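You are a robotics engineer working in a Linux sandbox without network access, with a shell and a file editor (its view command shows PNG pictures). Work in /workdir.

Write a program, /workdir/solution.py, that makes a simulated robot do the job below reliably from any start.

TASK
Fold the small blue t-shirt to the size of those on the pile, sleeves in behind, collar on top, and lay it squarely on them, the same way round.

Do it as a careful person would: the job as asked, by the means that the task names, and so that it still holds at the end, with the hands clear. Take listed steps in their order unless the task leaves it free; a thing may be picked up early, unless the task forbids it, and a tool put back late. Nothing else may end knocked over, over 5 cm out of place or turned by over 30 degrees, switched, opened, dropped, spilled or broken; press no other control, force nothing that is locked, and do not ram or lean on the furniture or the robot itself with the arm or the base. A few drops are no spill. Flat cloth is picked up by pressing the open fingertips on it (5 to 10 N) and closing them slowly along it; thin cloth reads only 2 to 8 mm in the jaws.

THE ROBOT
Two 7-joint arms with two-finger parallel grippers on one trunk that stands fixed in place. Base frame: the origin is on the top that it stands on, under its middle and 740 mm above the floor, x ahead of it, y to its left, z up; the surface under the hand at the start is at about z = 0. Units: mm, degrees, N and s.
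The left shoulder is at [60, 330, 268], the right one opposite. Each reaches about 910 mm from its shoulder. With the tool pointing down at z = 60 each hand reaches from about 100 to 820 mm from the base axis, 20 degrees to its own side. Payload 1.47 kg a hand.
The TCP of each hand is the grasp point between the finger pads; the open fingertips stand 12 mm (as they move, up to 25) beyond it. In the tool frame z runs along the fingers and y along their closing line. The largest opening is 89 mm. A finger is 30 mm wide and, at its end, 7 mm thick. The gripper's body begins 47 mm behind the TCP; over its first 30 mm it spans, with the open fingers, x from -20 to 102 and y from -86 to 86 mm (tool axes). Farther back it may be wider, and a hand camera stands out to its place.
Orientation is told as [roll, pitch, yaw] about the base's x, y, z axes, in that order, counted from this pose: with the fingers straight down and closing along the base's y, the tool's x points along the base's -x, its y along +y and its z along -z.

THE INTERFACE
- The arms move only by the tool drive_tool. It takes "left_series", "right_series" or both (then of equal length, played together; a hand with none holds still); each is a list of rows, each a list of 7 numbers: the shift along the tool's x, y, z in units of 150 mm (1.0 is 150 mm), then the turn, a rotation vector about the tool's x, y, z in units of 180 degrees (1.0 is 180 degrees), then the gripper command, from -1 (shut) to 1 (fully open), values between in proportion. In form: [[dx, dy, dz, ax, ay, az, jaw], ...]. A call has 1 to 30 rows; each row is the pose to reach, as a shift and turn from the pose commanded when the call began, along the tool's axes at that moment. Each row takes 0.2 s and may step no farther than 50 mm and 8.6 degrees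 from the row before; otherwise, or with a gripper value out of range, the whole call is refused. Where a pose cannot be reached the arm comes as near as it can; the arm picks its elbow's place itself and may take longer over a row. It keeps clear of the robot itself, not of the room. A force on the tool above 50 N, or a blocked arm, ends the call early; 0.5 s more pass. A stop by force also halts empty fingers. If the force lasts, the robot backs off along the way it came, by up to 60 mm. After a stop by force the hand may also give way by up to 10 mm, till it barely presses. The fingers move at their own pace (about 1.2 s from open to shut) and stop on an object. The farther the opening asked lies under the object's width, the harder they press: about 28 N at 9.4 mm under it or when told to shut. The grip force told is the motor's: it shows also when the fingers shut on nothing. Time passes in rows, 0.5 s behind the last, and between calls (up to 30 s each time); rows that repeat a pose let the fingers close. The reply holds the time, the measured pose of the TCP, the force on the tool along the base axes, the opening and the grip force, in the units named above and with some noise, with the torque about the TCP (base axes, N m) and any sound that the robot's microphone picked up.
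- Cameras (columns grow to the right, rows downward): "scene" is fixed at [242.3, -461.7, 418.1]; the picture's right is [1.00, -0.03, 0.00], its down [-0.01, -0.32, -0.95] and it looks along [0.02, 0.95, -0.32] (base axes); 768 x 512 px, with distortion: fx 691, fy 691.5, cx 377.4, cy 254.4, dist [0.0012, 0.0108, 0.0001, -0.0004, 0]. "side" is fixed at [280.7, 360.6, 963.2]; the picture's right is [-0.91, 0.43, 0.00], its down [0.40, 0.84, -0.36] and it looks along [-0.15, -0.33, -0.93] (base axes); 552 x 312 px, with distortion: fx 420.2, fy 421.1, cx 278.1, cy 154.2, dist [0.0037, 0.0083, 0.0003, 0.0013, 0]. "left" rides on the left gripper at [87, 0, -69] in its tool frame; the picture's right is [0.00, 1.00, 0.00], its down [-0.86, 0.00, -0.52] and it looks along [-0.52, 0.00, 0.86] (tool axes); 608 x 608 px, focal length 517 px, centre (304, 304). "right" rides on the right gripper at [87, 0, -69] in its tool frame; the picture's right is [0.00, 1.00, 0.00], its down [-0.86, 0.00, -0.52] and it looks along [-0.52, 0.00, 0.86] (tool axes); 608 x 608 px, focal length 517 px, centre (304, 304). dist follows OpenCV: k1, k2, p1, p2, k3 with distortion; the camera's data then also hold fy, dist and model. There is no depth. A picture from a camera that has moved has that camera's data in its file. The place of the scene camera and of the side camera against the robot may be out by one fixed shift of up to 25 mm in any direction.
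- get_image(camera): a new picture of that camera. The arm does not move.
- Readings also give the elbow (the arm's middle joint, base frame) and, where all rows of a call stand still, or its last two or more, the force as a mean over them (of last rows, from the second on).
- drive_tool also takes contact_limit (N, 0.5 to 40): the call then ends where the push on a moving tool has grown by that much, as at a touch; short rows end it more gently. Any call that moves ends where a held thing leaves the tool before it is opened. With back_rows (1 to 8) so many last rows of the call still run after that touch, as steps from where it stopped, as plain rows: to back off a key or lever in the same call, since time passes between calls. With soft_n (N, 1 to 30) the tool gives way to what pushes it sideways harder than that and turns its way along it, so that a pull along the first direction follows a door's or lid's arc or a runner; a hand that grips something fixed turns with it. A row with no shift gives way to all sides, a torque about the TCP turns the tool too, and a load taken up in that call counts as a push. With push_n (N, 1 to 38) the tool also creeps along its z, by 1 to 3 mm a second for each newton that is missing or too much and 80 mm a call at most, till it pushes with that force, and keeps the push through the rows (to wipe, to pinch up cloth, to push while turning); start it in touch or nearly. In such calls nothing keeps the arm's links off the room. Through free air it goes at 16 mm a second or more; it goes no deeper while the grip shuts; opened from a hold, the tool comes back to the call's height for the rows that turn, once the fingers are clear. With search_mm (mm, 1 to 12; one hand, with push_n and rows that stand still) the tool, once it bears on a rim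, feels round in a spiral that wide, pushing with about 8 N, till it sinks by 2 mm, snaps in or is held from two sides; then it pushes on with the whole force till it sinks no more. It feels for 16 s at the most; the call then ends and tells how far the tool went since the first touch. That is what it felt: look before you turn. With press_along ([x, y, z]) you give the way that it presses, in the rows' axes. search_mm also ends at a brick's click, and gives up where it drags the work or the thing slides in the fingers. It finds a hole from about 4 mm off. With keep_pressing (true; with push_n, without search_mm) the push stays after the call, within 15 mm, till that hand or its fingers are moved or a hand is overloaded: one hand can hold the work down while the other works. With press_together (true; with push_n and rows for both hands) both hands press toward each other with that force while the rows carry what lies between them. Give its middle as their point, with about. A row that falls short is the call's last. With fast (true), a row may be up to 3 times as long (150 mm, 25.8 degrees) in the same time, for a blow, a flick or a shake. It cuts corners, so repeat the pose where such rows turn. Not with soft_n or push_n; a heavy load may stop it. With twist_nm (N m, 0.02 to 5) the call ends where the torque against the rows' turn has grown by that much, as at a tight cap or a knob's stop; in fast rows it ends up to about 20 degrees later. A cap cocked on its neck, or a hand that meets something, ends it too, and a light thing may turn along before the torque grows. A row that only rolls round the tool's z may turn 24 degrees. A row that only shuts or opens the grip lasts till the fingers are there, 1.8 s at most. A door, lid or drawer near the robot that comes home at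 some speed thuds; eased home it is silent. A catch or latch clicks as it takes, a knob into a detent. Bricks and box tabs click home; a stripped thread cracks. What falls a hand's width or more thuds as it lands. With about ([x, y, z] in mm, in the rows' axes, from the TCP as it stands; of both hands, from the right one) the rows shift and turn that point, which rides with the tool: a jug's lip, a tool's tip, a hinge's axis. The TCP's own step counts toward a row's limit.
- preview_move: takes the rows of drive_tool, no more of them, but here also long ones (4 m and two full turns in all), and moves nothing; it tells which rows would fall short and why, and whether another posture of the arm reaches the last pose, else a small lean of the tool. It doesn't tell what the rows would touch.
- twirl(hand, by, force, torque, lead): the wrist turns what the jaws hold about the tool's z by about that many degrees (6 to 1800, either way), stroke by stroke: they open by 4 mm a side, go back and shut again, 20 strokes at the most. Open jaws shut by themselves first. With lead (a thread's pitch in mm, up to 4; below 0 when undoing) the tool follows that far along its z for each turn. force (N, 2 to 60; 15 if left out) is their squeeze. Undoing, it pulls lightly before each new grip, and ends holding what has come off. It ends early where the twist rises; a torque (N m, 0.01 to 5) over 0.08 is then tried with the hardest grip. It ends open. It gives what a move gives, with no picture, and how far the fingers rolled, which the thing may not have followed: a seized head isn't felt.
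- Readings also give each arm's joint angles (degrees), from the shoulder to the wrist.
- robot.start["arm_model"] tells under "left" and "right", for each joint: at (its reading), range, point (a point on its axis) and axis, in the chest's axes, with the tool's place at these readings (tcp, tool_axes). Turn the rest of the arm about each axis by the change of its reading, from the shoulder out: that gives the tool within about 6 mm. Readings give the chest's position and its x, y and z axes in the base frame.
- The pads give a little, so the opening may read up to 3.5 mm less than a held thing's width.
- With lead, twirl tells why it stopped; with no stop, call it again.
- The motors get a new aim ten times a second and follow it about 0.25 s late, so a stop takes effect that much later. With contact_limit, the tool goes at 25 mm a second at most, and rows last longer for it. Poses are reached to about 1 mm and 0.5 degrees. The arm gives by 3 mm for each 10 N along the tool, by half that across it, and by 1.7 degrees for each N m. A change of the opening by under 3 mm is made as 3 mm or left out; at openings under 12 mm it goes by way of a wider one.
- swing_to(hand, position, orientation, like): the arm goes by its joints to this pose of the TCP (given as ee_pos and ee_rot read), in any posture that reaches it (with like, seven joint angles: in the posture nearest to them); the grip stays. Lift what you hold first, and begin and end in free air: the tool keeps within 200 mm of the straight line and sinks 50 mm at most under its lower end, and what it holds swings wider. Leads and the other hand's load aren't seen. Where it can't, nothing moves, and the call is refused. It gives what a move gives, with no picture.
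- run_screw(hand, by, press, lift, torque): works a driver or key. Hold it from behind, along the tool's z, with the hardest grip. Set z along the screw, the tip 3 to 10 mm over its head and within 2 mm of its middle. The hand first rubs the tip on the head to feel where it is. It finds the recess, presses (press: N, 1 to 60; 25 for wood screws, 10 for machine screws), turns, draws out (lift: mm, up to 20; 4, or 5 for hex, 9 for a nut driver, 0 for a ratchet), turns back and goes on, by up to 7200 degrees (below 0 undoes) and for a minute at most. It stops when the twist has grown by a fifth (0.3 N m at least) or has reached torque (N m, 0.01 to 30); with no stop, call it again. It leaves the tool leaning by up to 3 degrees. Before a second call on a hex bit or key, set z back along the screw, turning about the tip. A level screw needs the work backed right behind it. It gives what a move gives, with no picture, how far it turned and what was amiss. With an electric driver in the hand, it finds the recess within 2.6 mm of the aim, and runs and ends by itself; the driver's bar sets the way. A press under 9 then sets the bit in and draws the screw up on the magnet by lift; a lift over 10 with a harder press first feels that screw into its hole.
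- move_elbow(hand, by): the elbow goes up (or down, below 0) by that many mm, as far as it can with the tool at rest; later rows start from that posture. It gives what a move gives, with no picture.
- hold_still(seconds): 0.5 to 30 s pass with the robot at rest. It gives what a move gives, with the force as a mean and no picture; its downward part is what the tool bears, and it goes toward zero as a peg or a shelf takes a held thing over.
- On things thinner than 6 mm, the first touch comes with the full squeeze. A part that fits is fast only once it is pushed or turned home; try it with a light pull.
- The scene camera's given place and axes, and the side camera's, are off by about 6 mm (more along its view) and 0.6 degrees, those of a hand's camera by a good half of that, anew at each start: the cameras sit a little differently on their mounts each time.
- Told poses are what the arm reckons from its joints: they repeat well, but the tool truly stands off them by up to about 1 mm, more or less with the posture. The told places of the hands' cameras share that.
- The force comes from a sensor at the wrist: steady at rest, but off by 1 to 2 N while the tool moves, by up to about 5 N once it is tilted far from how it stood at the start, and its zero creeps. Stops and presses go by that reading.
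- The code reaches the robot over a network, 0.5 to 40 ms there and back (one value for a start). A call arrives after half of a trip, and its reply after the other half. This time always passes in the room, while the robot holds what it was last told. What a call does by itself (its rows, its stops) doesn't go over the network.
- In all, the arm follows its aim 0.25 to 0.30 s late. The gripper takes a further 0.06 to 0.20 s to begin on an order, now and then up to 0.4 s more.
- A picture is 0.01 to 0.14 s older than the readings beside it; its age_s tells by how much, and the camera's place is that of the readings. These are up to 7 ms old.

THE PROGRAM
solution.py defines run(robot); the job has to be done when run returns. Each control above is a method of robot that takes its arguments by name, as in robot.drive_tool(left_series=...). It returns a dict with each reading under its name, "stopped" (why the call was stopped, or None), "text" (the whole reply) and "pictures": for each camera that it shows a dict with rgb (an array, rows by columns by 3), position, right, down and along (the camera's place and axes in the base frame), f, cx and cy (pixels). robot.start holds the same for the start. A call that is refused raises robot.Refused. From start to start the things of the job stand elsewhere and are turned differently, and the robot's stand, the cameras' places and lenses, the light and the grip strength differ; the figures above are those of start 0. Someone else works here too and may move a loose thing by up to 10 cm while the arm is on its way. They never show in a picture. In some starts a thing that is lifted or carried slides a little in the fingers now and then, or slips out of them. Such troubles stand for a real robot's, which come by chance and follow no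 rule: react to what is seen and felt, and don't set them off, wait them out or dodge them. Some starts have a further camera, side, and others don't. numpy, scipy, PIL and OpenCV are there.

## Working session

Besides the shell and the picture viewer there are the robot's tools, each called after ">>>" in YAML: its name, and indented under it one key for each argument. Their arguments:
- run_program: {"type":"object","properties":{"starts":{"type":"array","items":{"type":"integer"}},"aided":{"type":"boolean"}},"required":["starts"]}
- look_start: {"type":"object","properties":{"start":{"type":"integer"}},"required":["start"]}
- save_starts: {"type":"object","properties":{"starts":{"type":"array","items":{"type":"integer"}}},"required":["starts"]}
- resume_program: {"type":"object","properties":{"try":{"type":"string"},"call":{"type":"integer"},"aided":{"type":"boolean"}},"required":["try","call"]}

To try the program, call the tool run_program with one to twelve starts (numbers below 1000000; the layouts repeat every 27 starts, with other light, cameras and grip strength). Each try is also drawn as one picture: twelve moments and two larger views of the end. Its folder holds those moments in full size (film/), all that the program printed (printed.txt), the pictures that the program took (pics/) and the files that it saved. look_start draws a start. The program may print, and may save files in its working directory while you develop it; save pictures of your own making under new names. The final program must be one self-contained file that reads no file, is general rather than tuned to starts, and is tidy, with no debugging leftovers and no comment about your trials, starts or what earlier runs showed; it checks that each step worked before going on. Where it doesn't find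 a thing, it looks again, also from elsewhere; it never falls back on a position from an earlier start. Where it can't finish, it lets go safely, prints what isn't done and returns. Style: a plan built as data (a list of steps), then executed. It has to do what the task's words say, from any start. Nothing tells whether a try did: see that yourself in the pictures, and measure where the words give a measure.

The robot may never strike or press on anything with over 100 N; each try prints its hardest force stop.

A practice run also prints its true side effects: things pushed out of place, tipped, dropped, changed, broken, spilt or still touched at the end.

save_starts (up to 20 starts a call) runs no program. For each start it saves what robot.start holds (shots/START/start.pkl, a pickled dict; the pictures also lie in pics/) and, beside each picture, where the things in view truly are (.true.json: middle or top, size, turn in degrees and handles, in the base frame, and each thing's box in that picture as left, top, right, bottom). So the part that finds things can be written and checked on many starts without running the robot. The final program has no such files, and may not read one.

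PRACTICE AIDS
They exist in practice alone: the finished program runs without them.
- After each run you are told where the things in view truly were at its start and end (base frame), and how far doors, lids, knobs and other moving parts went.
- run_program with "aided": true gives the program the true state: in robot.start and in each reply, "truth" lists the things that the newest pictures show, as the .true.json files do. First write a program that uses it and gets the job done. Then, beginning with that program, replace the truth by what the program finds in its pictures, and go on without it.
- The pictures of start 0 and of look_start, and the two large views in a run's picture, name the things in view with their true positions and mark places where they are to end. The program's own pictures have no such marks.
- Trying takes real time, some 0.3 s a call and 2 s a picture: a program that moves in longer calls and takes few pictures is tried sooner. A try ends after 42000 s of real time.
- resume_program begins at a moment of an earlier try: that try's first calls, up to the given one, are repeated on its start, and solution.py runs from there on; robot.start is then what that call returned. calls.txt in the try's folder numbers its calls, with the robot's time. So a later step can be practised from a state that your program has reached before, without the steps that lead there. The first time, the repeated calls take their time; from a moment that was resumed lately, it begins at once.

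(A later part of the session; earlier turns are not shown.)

```bash
cd /workdir && cat top.py plan.py
```

```text
# The table is mapped in square cells; rows run along x and columns along y.

CELL = 2.0
GRID_ORIGIN = np.array([-100.0, -900.0])
GRID_SHAPE = (500, 900)


def cells(xy):
    """Map pixels (column, row) of places on the table."""
    return ((np.asarray(xy, float) - GRID_ORIGIN) / CELL)[..., ::-1]


def places(pixels):
    return np.asarray(pixels, float)[..., ::-1] * CELL + GRID_ORIGIN


GRID = places(np.dstack(np.indices(GRID_SHAPE)[::-1]))


def sample(grid, xy):
    where = np.moveaxis(cells(xy)[..., ::-1], -1, 0)
    return ndimage.map_coordinates(grid, where.reshape(2, -1), order=1, mode="nearest").reshape(where.shape[1:])


def filled(polygon):
    mask = np.zeros(GRID_SHAPE, np.uint8)
    cv2.fillPoly(mask, [np.round(cells(polygon) * 8).astype(np.int32)], 1, shift=3)
    return mask.astype(bool)


def depth_in(mask):
    """Distance to the mask's edge, below zero outside of it."""
    inside, outside = (cv2.distanceTransform(m.astype(np.uint8), cv2.DIST_L2, 5) for m in (mask, ~mask))
    return np.where(mask, inside - 0.5, 0.5 - outside) * CELL


def patches(mask, least):
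    """The connected parts of at least that area, largest first."""
    labels, _ = ndimage.label(mask)
    areas = np.bincount(labels.ravel())[1:] * CELL ** 2
    return [labels == i + 1 for i in np.argsort(-areas) if areas[i] >= least]


class View:
    """A picture as a map of the plane at height z."""

    def __init__(self, picture, z):
        self.picture = picture
        self.eye = np.asarray(picture["position"], float)
        uv = np.clip(project(picture, np.dstack([GRID, np.full(GRID_SHAPE, z)])), -50, 700).astype(np.float32)
        clear = cv2.erode((~FINGERS).astype(np.uint8), disc(2), borderValue=0)
        self.rgb = cv2.remap(picture["rgb"], uv, None, cv2.INTER_LINEAR, borderMode=cv2.BORDER_REPLICATE)
        self.seen = cv2.remap(clear, uv, None, cv2.INTER_NEAREST).astype(bool)
        blue, self.bright = blueness(self.rgb, 0.6)
        wood = blue[self.seen & (blue < -0.08)]
        self.blue = blue - (np.median(wood) if len(wood) else -0.25)
        self.cloth = self.find_cloth()

    def find_cloth(self):
        bluish = (self.blue > 0.25) & (self.bright > 8) & self.seen
        labels, count = ndimage.label(cv2.morphologyEx(bluish.astype(np.uint8), cv2.MORPH_OPEN, disc(1)))
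        index = np.arange(count + 1)
        dyed = ndimage.sum(self.blue > 0.37, labels, index) > np.maximum(150, 0.4 * np.bincount(labels.ravel()))
        dyed[0] = False
        return ndimage.binary_fill_holes(dyed[labels])

    def logo(self, patch):
        """Where the pale print shows on a patch of cloth."""
        inner = depth_in(patch) > 5
        if not inner.any():
            return inner
        pale = (self.bright > 1.3 * np.median(self.bright[patch])) & (self.blue < 0.7 * np.median(self.blue[patch]))
        return cv2.morphologyEx((inner & pale).astype(np.uint8), cv2.MORPH_OPEN, disc(1)).astype(bool)

    def whole(self, patch):
        return not (cv2.dilate(patch.astype(np.uint8), disc(2)).astype(bool) & ~self.seen).any()

    def edges(self):
        shade = np.log(cv2.GaussianBlur(self.rgb.astype(np.float32), (0, 0), 1.3) + 10)
        slope = np.hypot(*np.gradient(shade, axis=(0, 1))).max(2)
        return slope > 0.06


def outline(mask, spacing=3.0):
    """Evenly spaced points round the largest patch, counter-clockwise."""
    contours = cv2.findContours(mask.astype(np.uint8), cv2.RETR_EXTERNAL, cv2.CHAIN_APPROX_NONE)[0]
    contour = places(max(contours, key=cv2.contourArea)[:, 0])
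    return resample(ndimage.gaussian_filter1d(contour, 1.0, axis=0, mode="wrap"), spacing)


def resample(polygon, spacing):
    if cv2.contourArea(polygon.astype(np.float32), oriented=True) < 0:
        polygon = polygon[::-1]
    ring = np.vstack([polygon, polygon[:1]])
    run = np.r_[0, np.cumsum(np.linalg.norm(np.diff(ring, axis=0), axis=1))]
    at = np.linspace(0, run[-1], int(run[-1] / spacing), endpoint=False)
    return np.stack([np.interp(at, run, ring[:, 0]), np.interp(at, run, ring[:, 1])], 1)


def tips(ring, arm=11, widest=135):
    """The outline's outward corners, sharpest first: (place, inward direction, angle)."""
    a, b = np.roll(ring, arm, 0) - ring, np.roll(ring, -arm, 0) - ring
    angle = np.degrees(np.arctan2(b[:, 0] * a[:, 1] - b[:, 1] * a[:, 0], (a * b).sum(1))) % 360
    sharp = (angle == ndimage.minimum_filter1d(angle, 2 * arm - 3, mode="wrap")) & (angle < widest)
    found = [(ring[i], unit(unit(a[i]) + unit(b[i])), angle[i]) for i in np.flatnonzero(sharp)]
    return sorted(found, key=lambda tip: tip[2])


def merged(views, layers):
    """Takes each cell from the view that sees it most squarely."""
    distance = [np.where(v.seen, np.linalg.norm(GRID - v.eye[:2], axis=2), 1e6) for v in views]
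    return np.choose(np.argmin(distance, axis=0), layers) & (np.min(distance, axis=0) < 1e6)


def bare_top(views, cloth):
    """The table top that lies open round the cloth, and under it."""
    blocked = merged(views, [v.edges() for v in views]) | ~np.any([v.seen for v in views], axis=0)
    blocked &= depth_in(np.any([v.cloth for v in views], axis=0)) < -35
    wide = depth_in(~blocked) > 30
    labels, _ = ndimage.label(wide)
    return depth_in(labels == np.bincount(labels[cloth & wide]).argmax()) > -30


# An arm is a chain of balls: column, upper arm, forearm, wrist, gripper, camera and fingers.

COLUMN = np.array([[0.0, 0.0, -210.0], [0.0, 0.0, -110.0], [0.0, 0.0, 0.0]])
HAND_BALLS = np.array([[0, 0, -247], [0, 0, -170], [0, 0, -100], [0, 40, -60], [0, -40, -60], [80, 0, -75], [0, 0, 0]], float)
RADII = np.array([62, 55, 72, 65, 65, 65, 55, 50, 52, 48, 45, 45, 30, 30, 28, 22], float)
MAST = np.array([[0.0, 0.0, 40.0], [0.0, 0.0, 110.0], [-40.0, 0.0, 250.0], [-60.0, 0.0, 400.0]])
TRUNK = np.vstack([BASES["left"] + COLUMN, BASES["right"] + COLUMN, MAST])
TRUNK_RADII = np.array([78, 72, 72] * 2 + [55] * 4, float)
FINGERTIP = 24.0
AMPLE = 25.0
PARTED, BRUSH = 30.0, 36.0
LEANS = np.vstack([[0, 0]] + [size * toward(np.arange(0, 360, 45)) for size in (13, 27, 42)])
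MORE_LEANS = np.vstack([[0, 0]] + [size * toward(np.arange(0, 360, 30)) for size in (10, 20, 31, 43, 55, 67, 78)])


def arm_balls(hand, poses):
    """Middles of the balls, and the distance from the shoulder to the wrist."""
    axes, shoulder = axes_of(poses), BASES[hand]
    lower = poses[..., None, :3] + HAND_BALLS @ np.swapaxes(axes, -1, -2)
    z, reach = axes[..., 2], lower[..., 0, :] - shoulder
    reach = reach - 76 * unit(reach - z * (reach * z).sum(-1, keepdims=True))
    span, line = norm(reach), unit(reach)
    along = np.clip((span ** 2 + 298 ** 2 - 351 ** 2) / (2 * span + 1e-6), -297, 297)[..., None]
    elbow = along * line + np.sqrt(298 ** 2 - along ** 2) * unit([0, 0, 1] - line * line[..., 2:])
    links = [elbow * t for t in (0.35, 0.7, 1)] + [elbow + (reach - elbow) * t for t in (0.33, 0.66, 1)]
    column = np.broadcast_to(COLUMN, lower.shape[:-2] + COLUMN.shape)
    return np.concatenate([shoulder + column, shoulder + np.stack(links, -2), lower], -2), span


def gap(a, a_radii, b, b_radii):
    squared = (a * a).sum(-1)[..., None] + (b * b).sum(-1)[..., None, :] - 2 * a @ np.swapaxes(b, -1, -2)
    return (np.sqrt(np.maximum(squared, 0)) - a_radii[:, None] - b_radii).min((-1, -2))


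def shared(*paths):
    """The ways of sharing one or two paths out to the hands."""
    return [dict(zip(hands, paths)) for hands in permutations(HANDS, len(paths))]


class Room:
    """Where the table top is free, and how well the arms fit over it."""

    def __init__(self, top, pile, pile_height):
        rows = np.flatnonzero(top.sum(1) > 100)
        self.wall = GRID[rows[-1], 0, 0] + 10
        self.free = depth_in(top & ~pile)
        self.off_pile, self.pile_height = -depth_in(pile), pile_height
        self.clear_of_tall = depth_in(top | (GRID[..., 0] < self.wall - 170)) + 10

    def ease(self, hand, poses):
        """Room to spare for one arm, in mm, and its balls."""
        balls, span = arm_balls(hand, poses)
        lower, radii = balls[..., 8:, :], RADII[8:]
        xy, z = lower[..., :2], lower[..., 2]
        things = [np.maximum(sample(self.free, xy) + 8, z - 55), np.maximum(sample(self.clear_of_tall, xy), z - 220),
                  self.wall - 10 - lower[..., 0], np.maximum(sample(self.off_pile, xy), z - self.pile_height) - 6]
        limits = [636 - span, 0.4 * (span - 140), 3 * (np.min(things, axis=0) - radii).min(-1), 3 * (z - radii - 15)[..., :-1].min(-1),
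                  gap(lower, radii, TRUNK, TRUNK_RADII)]
        return np.min(limits, axis=0), balls

    def ease_of_both(self, poses):
        (left, left_balls), (right, right_balls) = (self.ease(hand, poses[hand]) for hand in HANDS)
        return np.minimum(np.minimum(left, right), gap(left_balls, RADII, right_balls, RADII))

    def ease_along(self, paths):
        """The least room to spare on the way through these poses."""
        poses = {h: np.vstack([np.linspace(a, b, 8) for a, b in zip(path, path[1:])]) for h, path in paths.items()}
        return (self.ease_of_both(poses) if len(poses) == 2 else self.ease(*next(iter(poses.items())))[0]).min()

    def windings(self, hand, paths):
        """The spins that a hand may begin its path with, half a turn apart; the one that suits wrist and camera comes first."""
        path = np.array(paths[hand])
        out = bearing(hand, path)

        def trouble(spins):
            camera = path[:, :2] + 90 * toward(spins)
            crowded = max(150 - norm(camera[:, None] - TRUNK[[0, 3, 6], :2]).min(), camera[:, 0].max() + 60 - self.wall, 0)
            if len(paths) == 2:
                crowded += max(300 - norm(camera - np.array(paths[OTHER[hand]])[:, :2]).min(), 0) / 3
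            return max(np.abs(spins - out).max() - 160, 0) + 0.3 * crowded + 0.02 * np.abs(spins - out).max()
        either = [min((path[:, 3] + 360 * k + half for k in range(-2, 3)), key=trouble) for half in (0, 180)]
        return [spins[0] for spins in sorted(either, key=trouble)]

    def fit(self, paths, spins=None, pinch=True, leans=LEANS):
        """Turns paths of the fingertips into paths of the hands, leaned as far as they need to be.

        At a pinch, the first point, both fingers have to stand level. Returns the room to spare and the paths."""
        options, ease, balls, strain = {}, {}, {}, 0
        for hand, path in paths.items():
            path = np.array(path)
            first = spins[hand] if spins else self.windings(hand, paths)[0]
            wanted, out = path[:, 3] + 180 * np.round((first - path[0, 3]) / 180), bearing(hand, path)
            path[:, 3] = np.clip(wanted, out - 162, out + 162)
            strain = max(strain, np.abs(wanted - path[:, 3]).max())
            poses = np.repeat(path[:, None], len(leans), 1)
            poses[..., 4:6] += leans
            if pinch:
                poses[0, :, 4:6] = path[0, 4:6] + np.linspace(-30, 30, len(leans))[:, None] * toward(path[0, 3])
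            axes = axes_of(poses)
            poses[..., :3] -= FINGERTIP * axes[..., 2]
            poses[..., 2] += 15 * np.abs(axes[..., 2, 0]) + (7 + poses[..., 6] / 2) * np.abs(axes[..., 2, 1])
            options[hand] = poses
            ease[hand], balls[hand] = self.ease(hand, poses)
        cost = {h: 0.25 * norm(options[h][..., 4:6] - np.array(paths[h])[:, None, 4:6]) for h in paths}
        for hand in paths:
            cost[hand][0] *= 2 if pinch else 1
        if len(paths) == 2:
            spare = np.minimum(np.minimum(ease["left"][:, :, None], ease["right"][:, None]),
                               gap(balls["left"][:, :, None], RADII, balls["right"][:, None], RADII))
            merit = np.minimum(spare, AMPLE) - cost["left"][:, :, None] - cost["right"][:, None]
            picks = dict(zip(HANDS, np.divmod(merit.reshape(len(merit), -1).argmax(1), len(leans))))
        else:
            (hand,) = paths
            merit = np.minimum(ease[hand], AMPLE) - cost[hand]
            picks = {hand: merit.argmax(1)}
        fitted = {h: [poses[i] for poses, i in zip(options[h], picks[h])] for h in paths}
        worst = min(merit.reshape(len(merit), -1).max(1).min(), self.ease_along(fitted) + 8)
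        crossing = max(r[1] - l[1] for l, r in zip(paths["left"], paths["right"])) if len(paths) == 2 else 0
        return worst - max(strain - 10, 0) - 0.2 * max(crossing - 100, 0), fitted

    def best_fit(self, *paths):
        """Fits one or two fingertip paths to the hands that they suit better."""
        return max((self.fit(share) for share in shared(*paths)), key=lambda fitted: fitted[0])

    def ways(self, shares, leans=LEANS):
        """All fits of these shares of the work, with each hand turned either way round; the roomiest comes first."""
        ways = []
        for paths in shares:
            windings = {hand: self.windings(hand, paths) for hand in paths}
            for picks in product((0, 1), repeat=len(paths)):
                spare, fitted = self.fit(paths, {h: windings[h][pick] for h, pick in zip(paths, picks)}, leans=leans)
                ways.append((spare - 3 * sum(picks), fitted))
        return sorted(ways, key=lambda way: -way[0])

    def site(self, footprint, merit, angle, near):
        """The frame, turned about by angle and not far from near, where the footprint lies free and merit(frame) is best."""
        centres, middle = np.array(list(product(range(120, 740, 30), range(-420, 560, 30))), float), footprint.mean(0)

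        def framed(q):
            return Frame(q[:2], q[2]).shifted(-middle)

        def worth(q):
            parts = np.r_[min(sample(self.free, framed(q).to_table(footprint)).min() + 10, AMPLE), merit(framed(q))]
            return parts.min() + 0.3 * parts.mean() - 0.1 * abs(q[2] - angle) - 0.03 * max(norm(q[:2] - near) - 250, 0)

        ranked, scatter = [], np.random.default_rng(0)
        for turn in angle + np.arange(-60, 61, 12):
            spread = centres[:, None] + Frame((0, 0), turn).to_table(footprint - middle)
            far = np.max([norm(centres - BASES[hand][:2]) for hand in HANDS], axis=0)
            crowded = np.maximum(135 - norm(spread[:, :, None] - TRUNK[[0, 3, 6], :2]).min((1, 2)), 0)
            rough = np.minimum(sample(self.free, spread).min(1), AMPLE) - 0.5 * crowded - 0.15 * np.abs(far - 480)
            seeds = []
            for centre in centres[np.argsort(-rough)[:100]]:
                if len(seeds) < 9 and all(norm(centre - seed[:2]) > 55 for seed in seeds):
                    seeds.append(np.r_[centre, turn])
            ranked += [(worth(seed), seed) for seed in seeds]
        for kept, trials, size in ((22, 10, 20), (8, 24, 12), (3, 36, 7), (1, 30, 4)):
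            ranked = sorted(ranked, key=lambda entry: -entry[0])[:kept]
            for i, _ in product(range(len(ranked)), range(trials)):
                if max(entry[0] for entry in ranked) < 25:
                    q = ranked[i][1] + size * scatter.normal(size=3) * [1, 1, 0.3]
                    ranked[i] = max(ranked[i], (worth(q), q), key=lambda entry: entry[0])
        return framed(ranked[0][1])


class Frame:
    """Axes on the table: u across a shirt, to the left, and v down from its collar, which points along angle."""

    def __init__(self, origin, angle):
        self.origin, self.angle = np.asarray(origin, float), float(angle)
        self.axes = np.array([toward(self.angle + 90), -toward(self.angle)])

    def to_table(self, uv):
        return self.origin + np.asarray(uv, float) @ self.axes

    def from_table(self, xy):
        return (np.asarray(xy, float) - self.origin) @ self.axes.T

    def turned_about(self, uv, angle):
        pivot = self.to_table(uv)
        return Frame(pivot + turned(self.origin - pivot, angle), self.angle + angle)

    def shifted(self, uv):
        return Frame(self.to_table(uv), self.angle)

    def path(self, points, ridge, brush=BRUSH):
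        """Fingertip path through (u, v, z) points; ridge is the way of the pinched fold, from the collar's.

        Letting go takes one more point: the parted fingers brush on over the edge that they held."""
        points = np.array(points, float)
        path = [pose(self.to_table(p[:2]), p[2], self.angle + ridge) for p in points]
        if brush:
            path[-1][6] = PARTED
            path.append(changed(path[-1], xy=path[-1][:2] + brush * unit(path[-1][:2] - path[-2][:2])))
        return path
```

```bash
cd /workdir && cat folds.py
```

```text
# The shirt lying flat, as (u, v) points from the middle of its collar round one side to the hem.

HALF_WIDTH, LENGTH = 155.0, 440.0
HALF_SHAPE = np.array([[0, 12], [22, 9], [41, 0], [58, 16], [145, 57], [245, 110], [194, 199], [HALF_WIDTH, 186], [HALF_WIDTH, LENGTH]])
SHAPE = np.vstack([HALF_SHAPE, HALF_SHAPE[:0:-1] * [-1, 1]])
FOOTPRINT = np.vstack([resample(SHAPE * [0.94, 1], 40), [(u, v) for u in (-70, 70) for v in (100, 220, 340)]])
CUFF = np.array([228.0, 140.0])
BITE = 28.0
JAWS = 42.0
INSET = BITE - JAWS / 2
LOOP = 13.0
TAPER = 16.0
SHOULDER = np.array([152.0, 60.0])
PRINT_DOWN = 143.0
HEM_GRIP = 2 * HALF_WIDTH - 42
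HEM_SPACING, FOLD_SPACING = 114.0, 100.0
FOLD_BITE, FOLD_JAWS = 32.0, 50.0


class Lay:
    """Lays the hanging shirt out: both hands go down and back, so that it trails out flat on a site."""

    def __init__(self, site, by_hem=True):
        self.frame = site if by_hem else site.turned_about((0, LENGTH / 2), 180)
        self.hang = LENGTH - BITE - (0 if by_hem else 50)
        self.left = 1 if abs(wrap(self.frame.angle)) < 90 else -1

    def paths(self, width):
        course = ((-35, self.hang + 55), (-22, self.hang + 8), (0.5 * self.hang, 0.46 * self.hang), (self.hang - 12, 9))
        return {h: self.frame.path([(self.left * SIDE[h] * width / 2, v, z) for v, z in course], 90) for h in HANDS}

    def lift(self, left, right):
        """Lifts two grips, whose spins point into the cloth, to hang over the frame, each turned to face the other."""
        line, width = heading(left - right), norm((left - right)[:2])
        swing = wrap(self.frame.angle + 90 * self.left - 90) - wrap(line - 90)
        middle, above = (left + right)[:2] / 2, self.frame.to_table((0, 170))
        paths = {}
        for hand, grip in zip(HANDS, (left, right)):
            facing = wrap(line + 90 + 90 * SIDE[hand] - grip[3])
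            paths[hand] = [pose(middle + t * (above - middle) + SIDE[hand] * width / 2 * toward(line + t * swing), z,
                                grip[3] + t * (swing + facing)) for t, z in ((0, 0), (0.15, 120), (0.6, 290), (1, self.hang + 50))]
        return paths

    def ways(self, room, left, right):
        """Fits the lift and the lay together."""
        lift, lay = self.lift(left, right), self.paths(HEM_GRIP)
        return room.ways([{h: lift[h] + [changed(p, spin=lift[h][-1][3]) for p in lay[h]] for h in HANDS}])

    def held(self, edge):
        """Whether an edge lies where the hands let go."""
        return self.frame.from_table(np.mean(edge, axis=0))[1] > self.hang - 90


def cuff_path(frame, side, cuff):
    """Draws a sleeve out flat by its cuff, which lies at (u, v) with u counted outward."""
    bite = np.clip(cuff[0] - HALF_WIDTH - 2, 15, BITE)
    v = np.clip(CUFF[1] - 14, cuff[1] - 22, cuff[1] + 3)
    start = cuff[0] - bite + JAWS / 2
    end = max(CUFF[0] + 2 - bite - 0.6 * max(v - 135, 0), start - 2)
    course = [(start, cuff[1], 0), (start - 8, cuff[1], 13), (end, v, 13)]
    return frame.path(np.array(course) * [side, 1, 1], 0, brush=14)


def sleeve_path(frame, side, crease, cuff):
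    """Turns a sleeve over onto the back, about the line at crease."""
    reach, v, end = cuff[0] - BITE - crease, cuff[1], max(cuff[1], min(cuff[1] + 25, CUFF[1] - 10))
    course = [(cuff[0] - INSET, v, 0), (crease + reach - 3, v, 0.3 * reach), (crease + 0.38 * reach, (v + end) / 2, 0.86 * reach),
              (crease - 0.25 * reach, end, 0.76 * reach), (crease - reach + LOOP, end, 16)]
    return frame.path(np.array(course) * [side, 1, 1], 0)


def corner_path(frame, side, crease, corner):
    """Turns a corner of the hem over onto the back."""
    v, end = corner[1] - 20, 2 * (crease - TAPER) - (corner[0] - BITE) + LOOP
    taut = v + np.clip(LENGTH - corner[1], 0, 20)
    course = [(corner[0] - INSET, v, 0), (corner[0] - BITE, v, 18), (0.6 * corner[0] + 0.4 * end - 5, taut, 42),
              (0.3 * corner[0] + 0.7 * end - 5, taut, 38), (end, taut, 14)]
    return frame.path(np.array(course) * [side, 1, 1], 0)


def hem_path(frame, grip, length, shift=0.0):
    """Carries the hem, taken at the (u, v) of grip, over to the shoulders and by shift to the left, folding the shirt to that length."""
    (u, hem), end = grip, 2 * length - LENGTH + BITE + LOOP
    arm = (hem - BITE - end) / 2
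    crease = end + arm
    course = [(u, hem - INSET, 0), (u, crease + 0.8 * arm, 0.35 * arm), (u + shift / 2, crease + 0.2 * arm, 0.75 * arm),
              (u + shift, crease - 0.4 * arm, 0.65 * arm), (u + shift, end, 24)]
    return frame.path(course, 90)


def folding_merit(room, frame):
    """The room that the arms have for the three folds in this frame."""
    hem = (hem_path(frame, (u, LENGTH), 212) for u in (HEM_SPACING / 2, -HEM_SPACING / 2))
    merits = [room.best_fit(*([path[0], path[2], path[5]] for path in hem))[0] - 5]
    for side in (1, -1):
        paths = sleeve_path(frame, side, 92, CUFF)[::4], corner_path(frame, side, 92, (HALF_WIDTH, LENGTH))[::4]
        together = room.best_fit(*paths)[0]
        merits.append(together if together > 0 else max(together, min(min(room.best_fit(path)[0] for path in paths) - 15, 0)))
    return merits


def site_merit(room, frame):
    paths = {hand: path[::2] for hand, path in Lay(frame).paths(HEM_GRIP).items()}
    return [min(room.fit(paths, pinch=False)[0] + 8, AMPLE), *folding_merit(room, frame)]


class Packet:
    """The folded shirt on the table, in a frame that runs down its middle."""

    def __init__(self, patch, frame):
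        rough = Profile(patch, frame)
        self.frame, self.width = frame.shifted((rough.middle(), 0)), sum(rough.chest())
        self.profile = Profile(patch, self.frame)
        self.length = np.median(self.profile.bottom(np.arange(-60, 61, 10)))
        self.fullness = patch.sum() * CELL ** 2 / (self.width * self.length)
        self.overhang = overhang(patch, self.frame, self.width, self.length)

    def grip(self, u):
        """The v at which a hand stands to pinch the fold."""
        return self.profile.bottom(u) - FOLD_BITE + FOLD_JAWS / 2

    def lift(self, frame, u):
        """The path that takes the packet, lying in this frame, by its fold at u and lifts it until it hangs."""
        hang = self.length - FOLD_BITE
        return frame.path([(u, self.grip(u), 0), (u, 0.8 * hang, 0.7 * hang), (u, 0.7 * hang, hang + 125)], 90, brush=0)

    def turns(self, room, angle):
        """Ways for one hand to draw the packet round by the middle of its fold, until its collar points about that way.

        Each is the fingertip's path and the frame in which it ends; the best comes first."""
        turns, grip = [], self.grip(0)
        corners = [(u * self.width / 2, v * self.length) for u in (-1, 1) for v in (0, 0.5, 1)]
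        full = (angle - self.frame.angle) % 360
        pulls = [(0, 0), *product((70, 140, 210), (0, 2, 4, 6))]
        for turn, (pull, when) in product((full, full - 25, full - 335, full - 360), pulls):
            frames = [self.frame, self.frame.shifted((0, 5))]
            for k in range(8):
                frames += [frames[-1].shifted((0, pull))] * bool(pull and k == when)
                frames.append(frames[-1].turned_about((0, grip - 140), turn / 8))
            path = [pose(f.to_table((0, grip)), 12 * (i > 0), f.angle + 90) for i, f in enumerate(frames)]
            path += frames[-1].path([(0, grip, 12), (0, grip + 30, 10)], 90)[1:]
            frames.append(frames[-1].shifted((0, 30)))
            lying = min(sample(room.free, f.to_table(corners)).min() for f in frames[2:])
            if lying > -40:
                taking = room.fit({h: self.lift(frames[-1].shifted((0, 20)), -SIDE[h] * FOLD_SPACING / 2)[:2] for h in HANDS})[0]
                parts = [room.best_fit(path)[0], min(lying + 5, AMPLE), taking]
                merit = min(parts) + 0.3 * np.mean(parts) - 0.01 * (pull + abs(turn)) - 0.1 * abs(wrap(frames[-1].angle - angle))
                turns.append((merit, path, frames[-1]))
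        return [entry[1:] for entry in sorted(turns, key=lambda entry: -entry[0])]

    def transfer(self, pile, u, start, short):
        """The path that hangs the packet by its fold, at u, and trails it over the pile from start on, ending short of its place."""
        z, hang = pile.height + 8, self.length - FOLD_BITE
        end = (pile.length + self.length) / 2 - 20 - short
        take = self.lift(self.frame, -u)
        course = [(start, z + hang + 57), (start + 12, z + hang - 10 - min(short, 50)), (0.48 * end, z + 0.62 * (hang - short)), (end, z + 20)]
        give = pile.frame.path([(u, v, height) for v, height in course], 90)
        return take + [changed(p, spin=take[0][3] + wrap(pile.frame.angle - self.frame.angle - 180)) for p in give]


def overhang(patch, frame, width, length):
    """How far the patch stands out over a rectangle that has its collar at the frame."""
    return (np.abs(frame.from_table(outline(patch)) - (0, length / 2)) - (width / 2, length / 2)).max()


def edge_grips(patch, first, second):
    """Grips just inside of an edge's two corners, their spins pointing along it."""
    along, depth = unit(second - first), depth_in(patch)
    inward = turned(along, 90)
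    grips = []
    for corner, way in ((first, along), (second, -along)):
        for offset in range(21, 50, 4):
            line = corner + offset * way + np.arange(-25, 40)[:, None] * inward
            edge = line[np.argmax(sample(depth, line) > 0)]
            if sample(depth, edge + BITE * inward) > 12:
                break
        grips.append(pose(edge + INSET * inward, 0, heading(way)))
    return grips


def straight_edges(ring):
    """Edges of the outline that could be the hem, likeliest first: (doubt, first end, second end)."""
    index = cKDTree(ring).query([tip[0] for tip in tips(ring, widest=145)])[1]
    edges = []
    for first, last in permutations(index, 2):
        run = np.roll(ring, -first, 0)[:(last - first) % len(ring) + 1]
        length, along = norm(run[-1] - run[0]), unit(run[-1] - run[0])
        if not 250 < length < 350 or len(run) * 3 > 1.15 * length:
            continue
        s, off = ((run[6:-6] - run[0]) @ np.array([along, turned(along, 90)]).T).T
        curve = np.polyval(np.polyfit(s, off, 2), s)
        legs = ring[first - 22] - run[0], ring[(last + 22) % len(ring)] - run[-1]
        slants = [wrap(heading(leg) - heading(along) - 90) for leg in legs]
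        doubt = abs(length - 2 * HALF_WIDTH + 8) / 16 + (off - curve).std() / 1.2 + np.ptp(curve) / 15 + np.abs(slants).sum() / 50
        edges.append((doubt, run[0], run[-1]))
    return sorted((edge for edge in edges if edge[0] < 5.5), key=lambda edge: edge[0])


def end_corners(ring, way):
    """The two corners at that end of the outline, counter-clockwise."""
    def merit(pair):
        (a, _, a_angle), (b, _, b_angle) = pair
        return (a + b) @ way / 2 - 0.5 * abs((b - a) @ turned(way, 90) - 2 * HALF_WIDTH + 15) - 0.15 * (a_angle + b_angle)
    first, second = max(permutations(tips(ring, widest=150), 2), key=merit)
    return first[0], second[0]


def nearest_corners(ring, frame, corner):
    """The places of the outline next to a flat shirt's corner and its mirror image, counter-clockwise, and how far off they lie."""
    corners = frame.to_table([corner, corner * [-1, 1]])
    gaps, index = cKDTree(ring).query(corners if corner[1] > LENGTH / 2 else corners[::-1])
    return tuple(ring[index]), gaps.sum()


class Profile:
    """The edges of a patch of cloth in a shirt's frame."""

    ACROSS, DOWN = np.arange(-300, 301, 2.0), np.arange(-80, 541, 2.0)

    def __init__(self, patch, frame):
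        self.frame = frame
        uv = np.dstack(np.meshgrid(self.ACROSS, self.DOWN))
        self.inside = sample(patch.astype(np.float32), frame.to_table(uv)) > 0.5

    def side(self, side, v):
        """How far out that side lies at these v."""
        return np.interp(v, self.DOWN, np.where(self.inside, side * self.ACROSS, -300).max(1) + 1)

    def chest(self):
        """How far out the folded sides lie on the left and on the right."""
        return [np.median(self.side(side, np.arange(60, 190, 10))) for side in (1, -1)]

    def middle(self):
        left, right = self.chest()
        return (left - right) / 2

    def cuff(self, side):
        """Where to take that side's cuff, a little below its upper corner, with u counted outward."""
        v = np.arange(50, 216, 2.0)
        out = self.side(side, v)
        if out.max() < HALF_WIDTH + 22:
            return np.array([self.side(side, 130), 130])
        upper = v[np.argmax(np.where(out > HALF_WIDTH + 20, out - 0.6 * v, -np.inf))]
        return np.array([self.side(side, upper + 26), upper + 26])

    def top(self, u):
        return np.interp(u, self.ACROSS, np.where(self.inside, self.DOWN[:, None], 540).min(0) - 1)

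    def bottom(self, u):
        return np.interp(u, self.ACROSS, np.where(self.inside, self.DOWN[:, None], -80).max(0) + 1)


def shoulder_line(u):
    return np.interp(np.abs(u), *HALF_SHAPE[:5].T)


def settled(patch, frame, sides, span=(230, 400)):
    """The frame that fits the collar and the straight sides; sides tells their u, or None where they are folded in."""
    depth = depth_in(patch)
    u, v = np.linspace(-80, 80, 21), np.linspace(*span, 12)
    collar = np.c_[u, shoulder_line(u)]
    free = [side for side, at in sides.items() if at is None]
    profile = Profile(patch, frame)

    def misfit(q):
        at = {**sides, **dict(zip(free, q[3:]))}
        points = np.vstack([collar] + [np.c_[side * (at[side] - (side in free) * TAPER * v / LENGTH), v] for side in at])
        moved = Frame(frame.origin + q[:2], frame.angle + q[2] / 4)
        return sample(depth, moved.to_table(points))
    start = np.r_[0, 0, 0, [np.median(profile.side(side, v)) for side in free]]
    q = least_squares(misfit, start, loss="soft_l1", f_scale=3.0,
                      jac=lambda q: np.stack([misfit(q + e) - misfit(q - e) for e in np.eye(len(q))], 1) / 2).x
    return Frame(frame.origin + q[:2], frame.angle + q[2] / 4)


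def settled_by_chest(patch, frame):
    return settled(patch, frame, {1: None, -1: None}, (60, 190))


def best_match(patch):
    """The frame in which most of the patch's outline follows that of a flat shirt, and the share that does."""
    home = Frame((600, 0), 0)
    depth = depth_in(filled(home.to_table(SHAPE)))
    sleeves = filled(home.to_table([(-270, 50), (270, 50), (230, 225), (-230, 225)]))
    reward = np.exp(-(depth / 10) ** 2) - np.clip(-depth / 30 - 0.4, 0, 1) * np.where(sleeves, 0.3, 1.5)
    ring, middle = outline(patch, 10.0), GRID[patch].mean(0)
    middles = np.array(list(product(range(-84, 85, 12), range(140, 321, 12))))
    matches = []
    for angle in range(-180, 180, 4):
        scores = sample(reward, home.to_table(Frame(middle, angle).from_table(ring) + middles[:, None])).mean(1)
        matches.append((scores.max(), Frame(middle, angle).shifted(-middles[scores.argmax()])))
    share, frame = max(matches, key=lambda match: match[0])
    return frame, share


def lying_open(patch, frame):
    """The frame, refined, and how far the patch is from a shirt spread out in it (1 is just fit to fold)."""
    frame = settled(patch, frame, {1: HALF_WIDTH, -1: HALF_WIDTH})
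    profile = Profile(patch, frame)
    u, v = np.linspace(-80, 80, 21), np.linspace(240, 390, 16)
    sides = np.abs([profile.side(side, v) - HALF_WIDTH for side in (1, -1)])
    collar = np.abs(profile.top(u) - shoulder_line(u))
    hem = np.abs(profile.bottom(1.4 * u) - LENGTH)
    return frame, max(sides.mean() / 9, sides.max() / 25, collar.mean() / 9, hem.max() / 25)
```

```bash
cd /workdir && sed -n 1,300p job.py
```

```text
HIGH, CLOSE = 680.0, 480.0
TIGHT, TOO_TIGHT = -12.0, -24.0
BRISKLY = {"step": 100, "turn": 22, "fast": True}
TIME_LIMIT = 170.0


def backed(p, by):
    """The pose drawn back along the fingers."""
    return np.r_[p[:3] - by * axes_of(p)[:, 2], p[3:]]


class Pile:
    """A folded shirt's rectangle at the height of its top, with the frame at its collar."""

    def __init__(self, view, patch, height):
        self.height = height
        corners = cv2.boxPoints(cv2.minAreaRect(outline(patch).astype(np.float32))).astype(float)
        short, long = sorted((corners[1] - corners[0], corners[2] - corners[1]), key=norm)
        self.width, self.length, self.middle = norm(short), norm(long), corners.mean(0)
        self.fullness = patch.sum() * CELL ** 2 / (self.width * self.length)
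        logo = patches(ndimage.binary_fill_holes(cv2.morphologyEx(view.logo(patch).astype(np.uint8), cv2.MORPH_CLOSE, disc(4))), 1200)
        self.logo = GRID[logo[0]].mean(0) if logo else None
        if logo and long @ (self.logo - self.middle) > 0:
            long = -long
        self.frame = Frame(self.middle + long / 2, heading(long))

    def corners(self, margin=0.0):
        u, v = self.width / 2 + margin, self.length + margin
        return self.frame.to_table([(u, -margin), (u, v), (-u, v), (-u, -margin)])

    def shade(self, view):
        """The cells that the pile covers in a view of the table."""
        foot = self.corners(9)
        top = view.eye[:2] + (foot - view.eye[:2]) * view.eye[2] / (view.eye[2] - self.height)
        return filled(cv2.convexHull(np.vstack([foot, top]).astype(np.float32))[:, 0])


class Job:
    def __init__(self, robot):
        self.arms = Arms(robot)
        self.top = self.room = self.pile = self.frame = self.patch = self.packet = self.shirt_at = None
        self.seen_from = self.last_lay = self.way_back = None
        self.face_up, self.short = True, 0
        self.print_shows = self.on_pile = self.stacked = self.taut = False
        self.sites, self.misses = {}, 0

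    # Moving

    def move(self, paths, **options):
        stopped = self.arms.go(paths, **options)
        if stopped:
            raise Setback(stopped)

    def route(self, goals):
        """The way for the empty hands to their goals, one after the other or by their own sides if they would meet."""
        at = dict(self.arms.at)
        goals = {**at, **goals}
        ahead = {h: changed(p, xy=(max(p[0], 360), p[1]), z=max(p[2], 330)) for h, p in at.items()}
        routes = [[goals], *([{**at, h: goals[h]}, goals] for h in HANDS), [PARKED, goals]]
        routes += [[{**at, h: PARKED[h]}, PARKED, goals] for h in HANDS] + [[PARKED, {**PARKED, h: goals[h]}, goals] for h in HANDS]
        routes += [[ahead, {**ahead, h: PARKED[h]}, PARKED, goals] for h in HANDS]

        def spare(route):
            stops = [at] + route
            poses = {h: np.vstack([np.linspace(a[h], b[h], 16)[1:-1] for a, b in zip(stops, stops[1:])]) for h in HANDS}
            return min(self.room.ease_of_both(poses).min(), 12) - 2 * len(route)
        tried = []
        for route in sorted(routes, key=spare, reverse=True):
            paths = {h: [stop[h] for stop in route] for h in HANDS}
            tried.append((self.arms.shortfall(paths), paths))
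            if tried[-1][0] == 0:
                break
        return min(tried, key=lambda entry: entry[0])[1]

    def travel(self, route):
        self.arms.go(route, **BRISKLY)
        if max(norm(self.arms.position(h) - route[h][-1][:3]) for h in HANDS) > 15:
            raise Miss("the hands do not get where they should")

    def park(self):
        for _ in range(3):
            self.arms.go(self.route(PARKED), **BRISKLY)
            for hand in HANDS:
                self.arms.straighten(hand)
            if all(map(self.arms.parked, HANDS)):
                return
        raise Setback("the hands cannot be drawn back")

    def choose(self, ways, least=TOO_TIGHT):
        """The roomiest of the ways that the robot can follow: the route to its start and its paths, or None."""
        tried = []
        for spare, paths in ways:
            if spare < least or len(tried) == 4 or (tried and tried[-1][0] == 0):
                break
            above = {h: changed(backed(path[0], 20), z=path[0][2] + 110, opening=JAWS) for h, path in paths.items()}
            route = self.route({**PARKED, **above})
            short = self.arms.shortfall({h: route[h] + paths.get(h, [])[:-1] for h in HANDS})
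            print('FIT', round(spare), short, {h: np.round([p[0], p[-1]]).astype(int).tolist() for h, p in paths.items()})
            tried.append((short, route, paths))
        best = min(tried, key=lambda entry: entry[0], default=(np.inf,))
        if best[0] >= 14: print('NOWAY', round(ways[0][0]), best[0])
        return best[1:] if best[0] < 14 else None

    def pinch(self, way, jaws=JAWS, thickness=4.0, force=6.0):
        """Presses the parted fingertips on the cloth where the paths begin and shuts them along it; returns the rest of the paths."""
        if way is None:
            raise Setback("the arms have no room for the next move")
        route, paths = way
        jaws, force = jaws + 8 * min(self.misses, 2), min(force + self.misses, 9)
        self.travel(route)
        self.seen_from, self.way_back = None, [{h: changed(path[0], z=path[0][2] + 25) for h, path in paths.items()}]
        self.move({h: changed(backed(path[0], thickness + 7), opening=jaws) for h, path in paths.items()}, step=40)
        still = 4 + int(thickness // 20) * 8
        self.move({h: [self.arms.at[h]] * still + [changed(self.arms.at[h], opening=0)] for h in paths}, push_n=force)
        if not self.holding(paths):
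            self.misses += 1
            raise Miss("the fingers catch no cloth")
        self.misses = 0
        return {h: path[1:] for h, path in paths.items()}

    def holding(self, hands):
        return all(self.arms.opening(hand) >= 1.0 for hand in hands)

    def carry(self, paths, step):
        """Carries the cloth along the paths and remembers the way."""
        self.move({h: [changed(p, opening=0) for p in path] for h, path in paths.items()}, step=step)
        self.way_back += [dict(zip(paths, stop)) for stop in zip(*paths.values())]

    def apart(self, by, rise=0.0):
        """The hands' poses, so much farther from each other."""
        at = self.arms.at
        way = unit(at["left"][:2] - at["right"][:2])
        return {h: changed(at[h], xy=at[h][:2] + SIDE[h] * by / 2 * way, z=at[h][2] + rise) for h in HANDS}

    def draw_taut(self, widest):
        """Moves the hands apart until the cloth between them pulls; returns how far apart to keep the fingertips."""
        at = self.arms.at
        self.taut = True
        taut = self.arms.go(self.apart(max(widest - norm(at["left"][:2] - at["right"][:2]), 10)), step=10, contact_limit=2.0)
        left, right = (at[h][:3] + FINGERTIP * axes_of(at[h])[:, 2] for h in HANDS)
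        return norm(left - right) - (8 if taut else 0)

    def put_down(self, paths, step):
        self.carry({h: path[:-1] for h, path in paths.items()}, step)
        self.release(paths)

    def release(self, paths):
        """Parts the fingers, brushes on to the paths' ends, rises and parks."""
        self.way_back = None
        self.arms.go({h: [path[-2], path[-1], changed(path[-1], z=path[-1][2] + 30), changed(path[-1], z=path[-1][2] + 110)]
                      for h, path in paths.items()}, step=42)
        if self.taut:
            self.come_free()
        self.park()

    def come_free(self):
        """Taut cloth may stay hooked on parted fingers: gives it slack, and feels that the hands can move apart."""
        for _ in range(3):
            self.arms.go(self.apart(-50, rise=30))
            if not self.arms.go(self.apart(100), contact_limit=5.0):
                break
            print('HOOKED')
            self.arms.go(self.apart(-60, rise=90))
        self.taut = False

    def let_go(self):
        """Takes what the hands hold back down to where they got it, opens them and parks them."""
        at, stops, self.way_back = self.arms.at, self.way_back, None
        if stops:
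            self.arms.go({h: [changed(stop[h], opening=0) for stop in stops[::-1]] for h in stops[0]})
            self.arms.go({h: changed(at[h], opening=JAWS) for h in stops[0]})
        self.arms.go({h: changed(at[h], z=max(at[h][2] + 30, 200), opening=max(at[h][6], JAWS)) for h in HANDS})
        if self.taut:
            self.come_free()
        if self.room:
            self.park()

    # Looking

    def look(self, xy, height):
        """A picture from straight above, by the hand of that side."""
        hand = "left" if xy[1] > 40 else "right"
        nearest, farthest = (300, 480) if height > CLOSE else (200, 600)
        x = np.clip(xy[0], nearest, min(farthest, self.room.wall - 110))
        self.travel(self.route({**PARKED, hand: eye([x, xy[1], height], 0, 0)}))
        return self.arms.picture(hand)

    def look_at_whole(self, xy, z):
        """A close view that shows the whole patch of cloth next to xy."""
        for height in (CLOSE, CLOSE, HIGH):
            view = View(self.look(xy, height), z)
            found = patches(view.cloth, 6000)
            if found:
                patch = min(found, key=lambda p: norm(GRID[p] - xy).min())
                middle = GRID[patch].mean(0)
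                if view.whole(patch) and norm(middle - xy) < 45:
                    return view, patch
                xy = middle
        return None, None

    def find_shirt(self, height, z):
        """Looks for the shirt where it was last, then all over the table, until all of it has been seen."""
        if self.seen_from == height:
            return
        views, xy, asked = [], self.shirt_at, height
        elsewhere = [(380, 10), (380, 300), (380, -280)]
        for _ in range(7):
            views.append(View(self.look(xy, height), z))
            seen = np.any([v.seen for v in views], axis=0)
            found = patches(merged(views, [v.cloth & ~self.pile.shade(v) for v in views]), 9000)
            if not found and not elsewhere:
                break
            if not found:
                xy, height = elsewhere.pop(0), HIGH
                continue
            self.patch = ndimage.binary_fill_holes(found[0])
            self.shirt_at = GRID[self.patch].mean(0)
            cut = (depth_in(self.patch) > -5) & ~seen
            if not cut.any() or len(views) > 3:
                self.print_shows = merged(views, [v.logo(self.patch & v.cloth) for v in views]).sum() * CELL ** 2 > 250
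                self.seen_from = asked
                return
            xy, height = (GRID[cut].mean(0) + self.shirt_at) / 2, HIGH
        raise Setback("the shirt is not to be seen")

    def find_pile(self, xy):
        view, patch = self.look_at_whole(xy, self.pile.height if self.pile else 60.0)
        if view is None:
            return None
        pile = Pile(view, patch, self.pile.height if self.pile else 60.0)
        if pile.fullness < 0.85 or pile.logo is None:
            return None
        if self.pile:
            return pile
        aside = View(self.look(view.eye[:2] + [0, 110 if view.eye[1] < -150 or view.eye[1] > 40 else -110], CLOSE), 60.0)
        again = [Pile(aside, p, 60.0).logo for p in patches(aside.cloth, 6000)]
        shifts = [logo - pile.logo for logo in again if logo is not None and norm(logo - pile.logo) < 25]
        base = aside.eye[:2] - view.eye[:2]
        height = view.eye[2] - (view.eye[2] - 60.0) / (1 - shifts[0] @ base / (base @ base)) if shifts else 60.0
        view = View(view.picture, height)
        return Pile(view, min(patches(view.cloth, 6000), key=lambda p: norm(GRID[p] - pile.middle).min()), height)

    def find_edges(self):
        """Fits the frame to the sides that still lie open, or else to those that are folded in at the chest."""
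        self.find_shirt(HIGH, 5.0)
        profile, v = Profile(self.patch, self.frame), np.arange(230, 400, 10)
        lying = {side: HALF_WIDTH for side in (1, -1) if np.median(profile.side(side, v)) > HALF_WIDTH - 16}
        folded = {side: None for side in (1, -1) if profile.side(side, 130) < HALF_WIDTH - 25}
        if lying or folded:
            self.frame = settled(self.patch, self.frame, lying or folded, (230, 400) if lying else (60, 230))
        return Profile(self.patch, self.frame)

    def find_packet(self):
        self.shirt_at = self.frame.to_table((0, 112))
        self.find_shirt(CLOSE, 12.0)
        middle, _, angle = cv2.minAreaRect(outline(self.patch).astype(np.float32))
        frame = Frame(middle, self.frame.angle + wrap(4 * (angle - self.frame.angle)) / 4).shifted((0, -110))
        self.packet = packet = Packet(self.patch, settled_by_chest(self.patch, frame))
        self.frame = packet.frame
        self.report(); print('PACKET', packet.width, packet.length, round(packet.fullness, 2), round(packet.overhang, 1))
        wider, longer = packet.width - self.pile.width, packet.length - self.pile.length
        if not (-22 < wider < 28 and -25 < longer < 36) or packet.fullness < 0.85 or packet.overhang > 22:
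            raise Setback("the folded shirt is out of shape")

    def report(self):
        p = Profile(self.patch, self.frame); v = np.array([50, 100, 150, 200, 260, 320, 380, 420]); u = np.arange(-80, 81, 20)
        print('FRAME', self.frame.origin, round(self.frame.angle, 1), 'L', p.side(1, v), 'R', p.side(-1, v), 'top', p.top(u), 'bottom', p.bottom(u))

    # Spreading out

    def site(self, angle):
        """The best place for folding with the collar pointing about that way."""
        if angle not in self.sites:
            self.sites[angle] = site = self.room.site(FOOTPRINT, lambda f: site_merit(self.room, f), angle, self.shirt_at)
            print('SITE', site.origin, round(site.angle), np.array(site_merit(self.room, site)))
        return self.sites[angle]

    def edges_to_lift(self, ring, match):
        """The edges that the shirt may be lifted by, the most promising first, each with whether it is the hem."""
        def held(edge):
            return self.last_lay is not None and self.last_lay.held(edge)
        edges = [((a, b), True) for _, a, b in straight_edges(ring)
                 if not held((a, b)) and (match is None or match.from_table((a + b) / 2)[1] > LENGTH - 70)][:1]
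        if match:
            ends = [(*nearest_corners(ring, match, corner), is_hem) for corner, is_hem in ((HALF_SHAPE[-1], True), (SHOULDER, False))]
            edges += [(edge, is_hem) for edge, _, is_hem in sorted(ends, key=lambda end: end[1] + 90 * held(end[0]))]
        elif self.last_lay:
            edges.append((end_corners(ring, -self.last_lay.frame.axes[1]), True))
        return [(edge, is_hem) for edge, is_hem in edges if norm(edge[0] - edge[1]) > 165]

    def lay_out_by_edge(self, edge, is_hem):
        """Takes the hem or the shoulders by their corners and lays the shirt out face down, or failing that face up."""
        grips = edge_grips(self.patch, *edge)
        wearers = grips[::-1] if self.face_up == is_hem else grips
        for angle, hands, face_up in ((0, wearers, False), (180, wearers[::-1], False), (0, wearers[::-1] if is_hem else wearers, True)):
            if hands[0][1] - hands[1][1] < -120:
                continue
            lay = Lay(self.site(angle), by_hem=is_hem or face_up)
```

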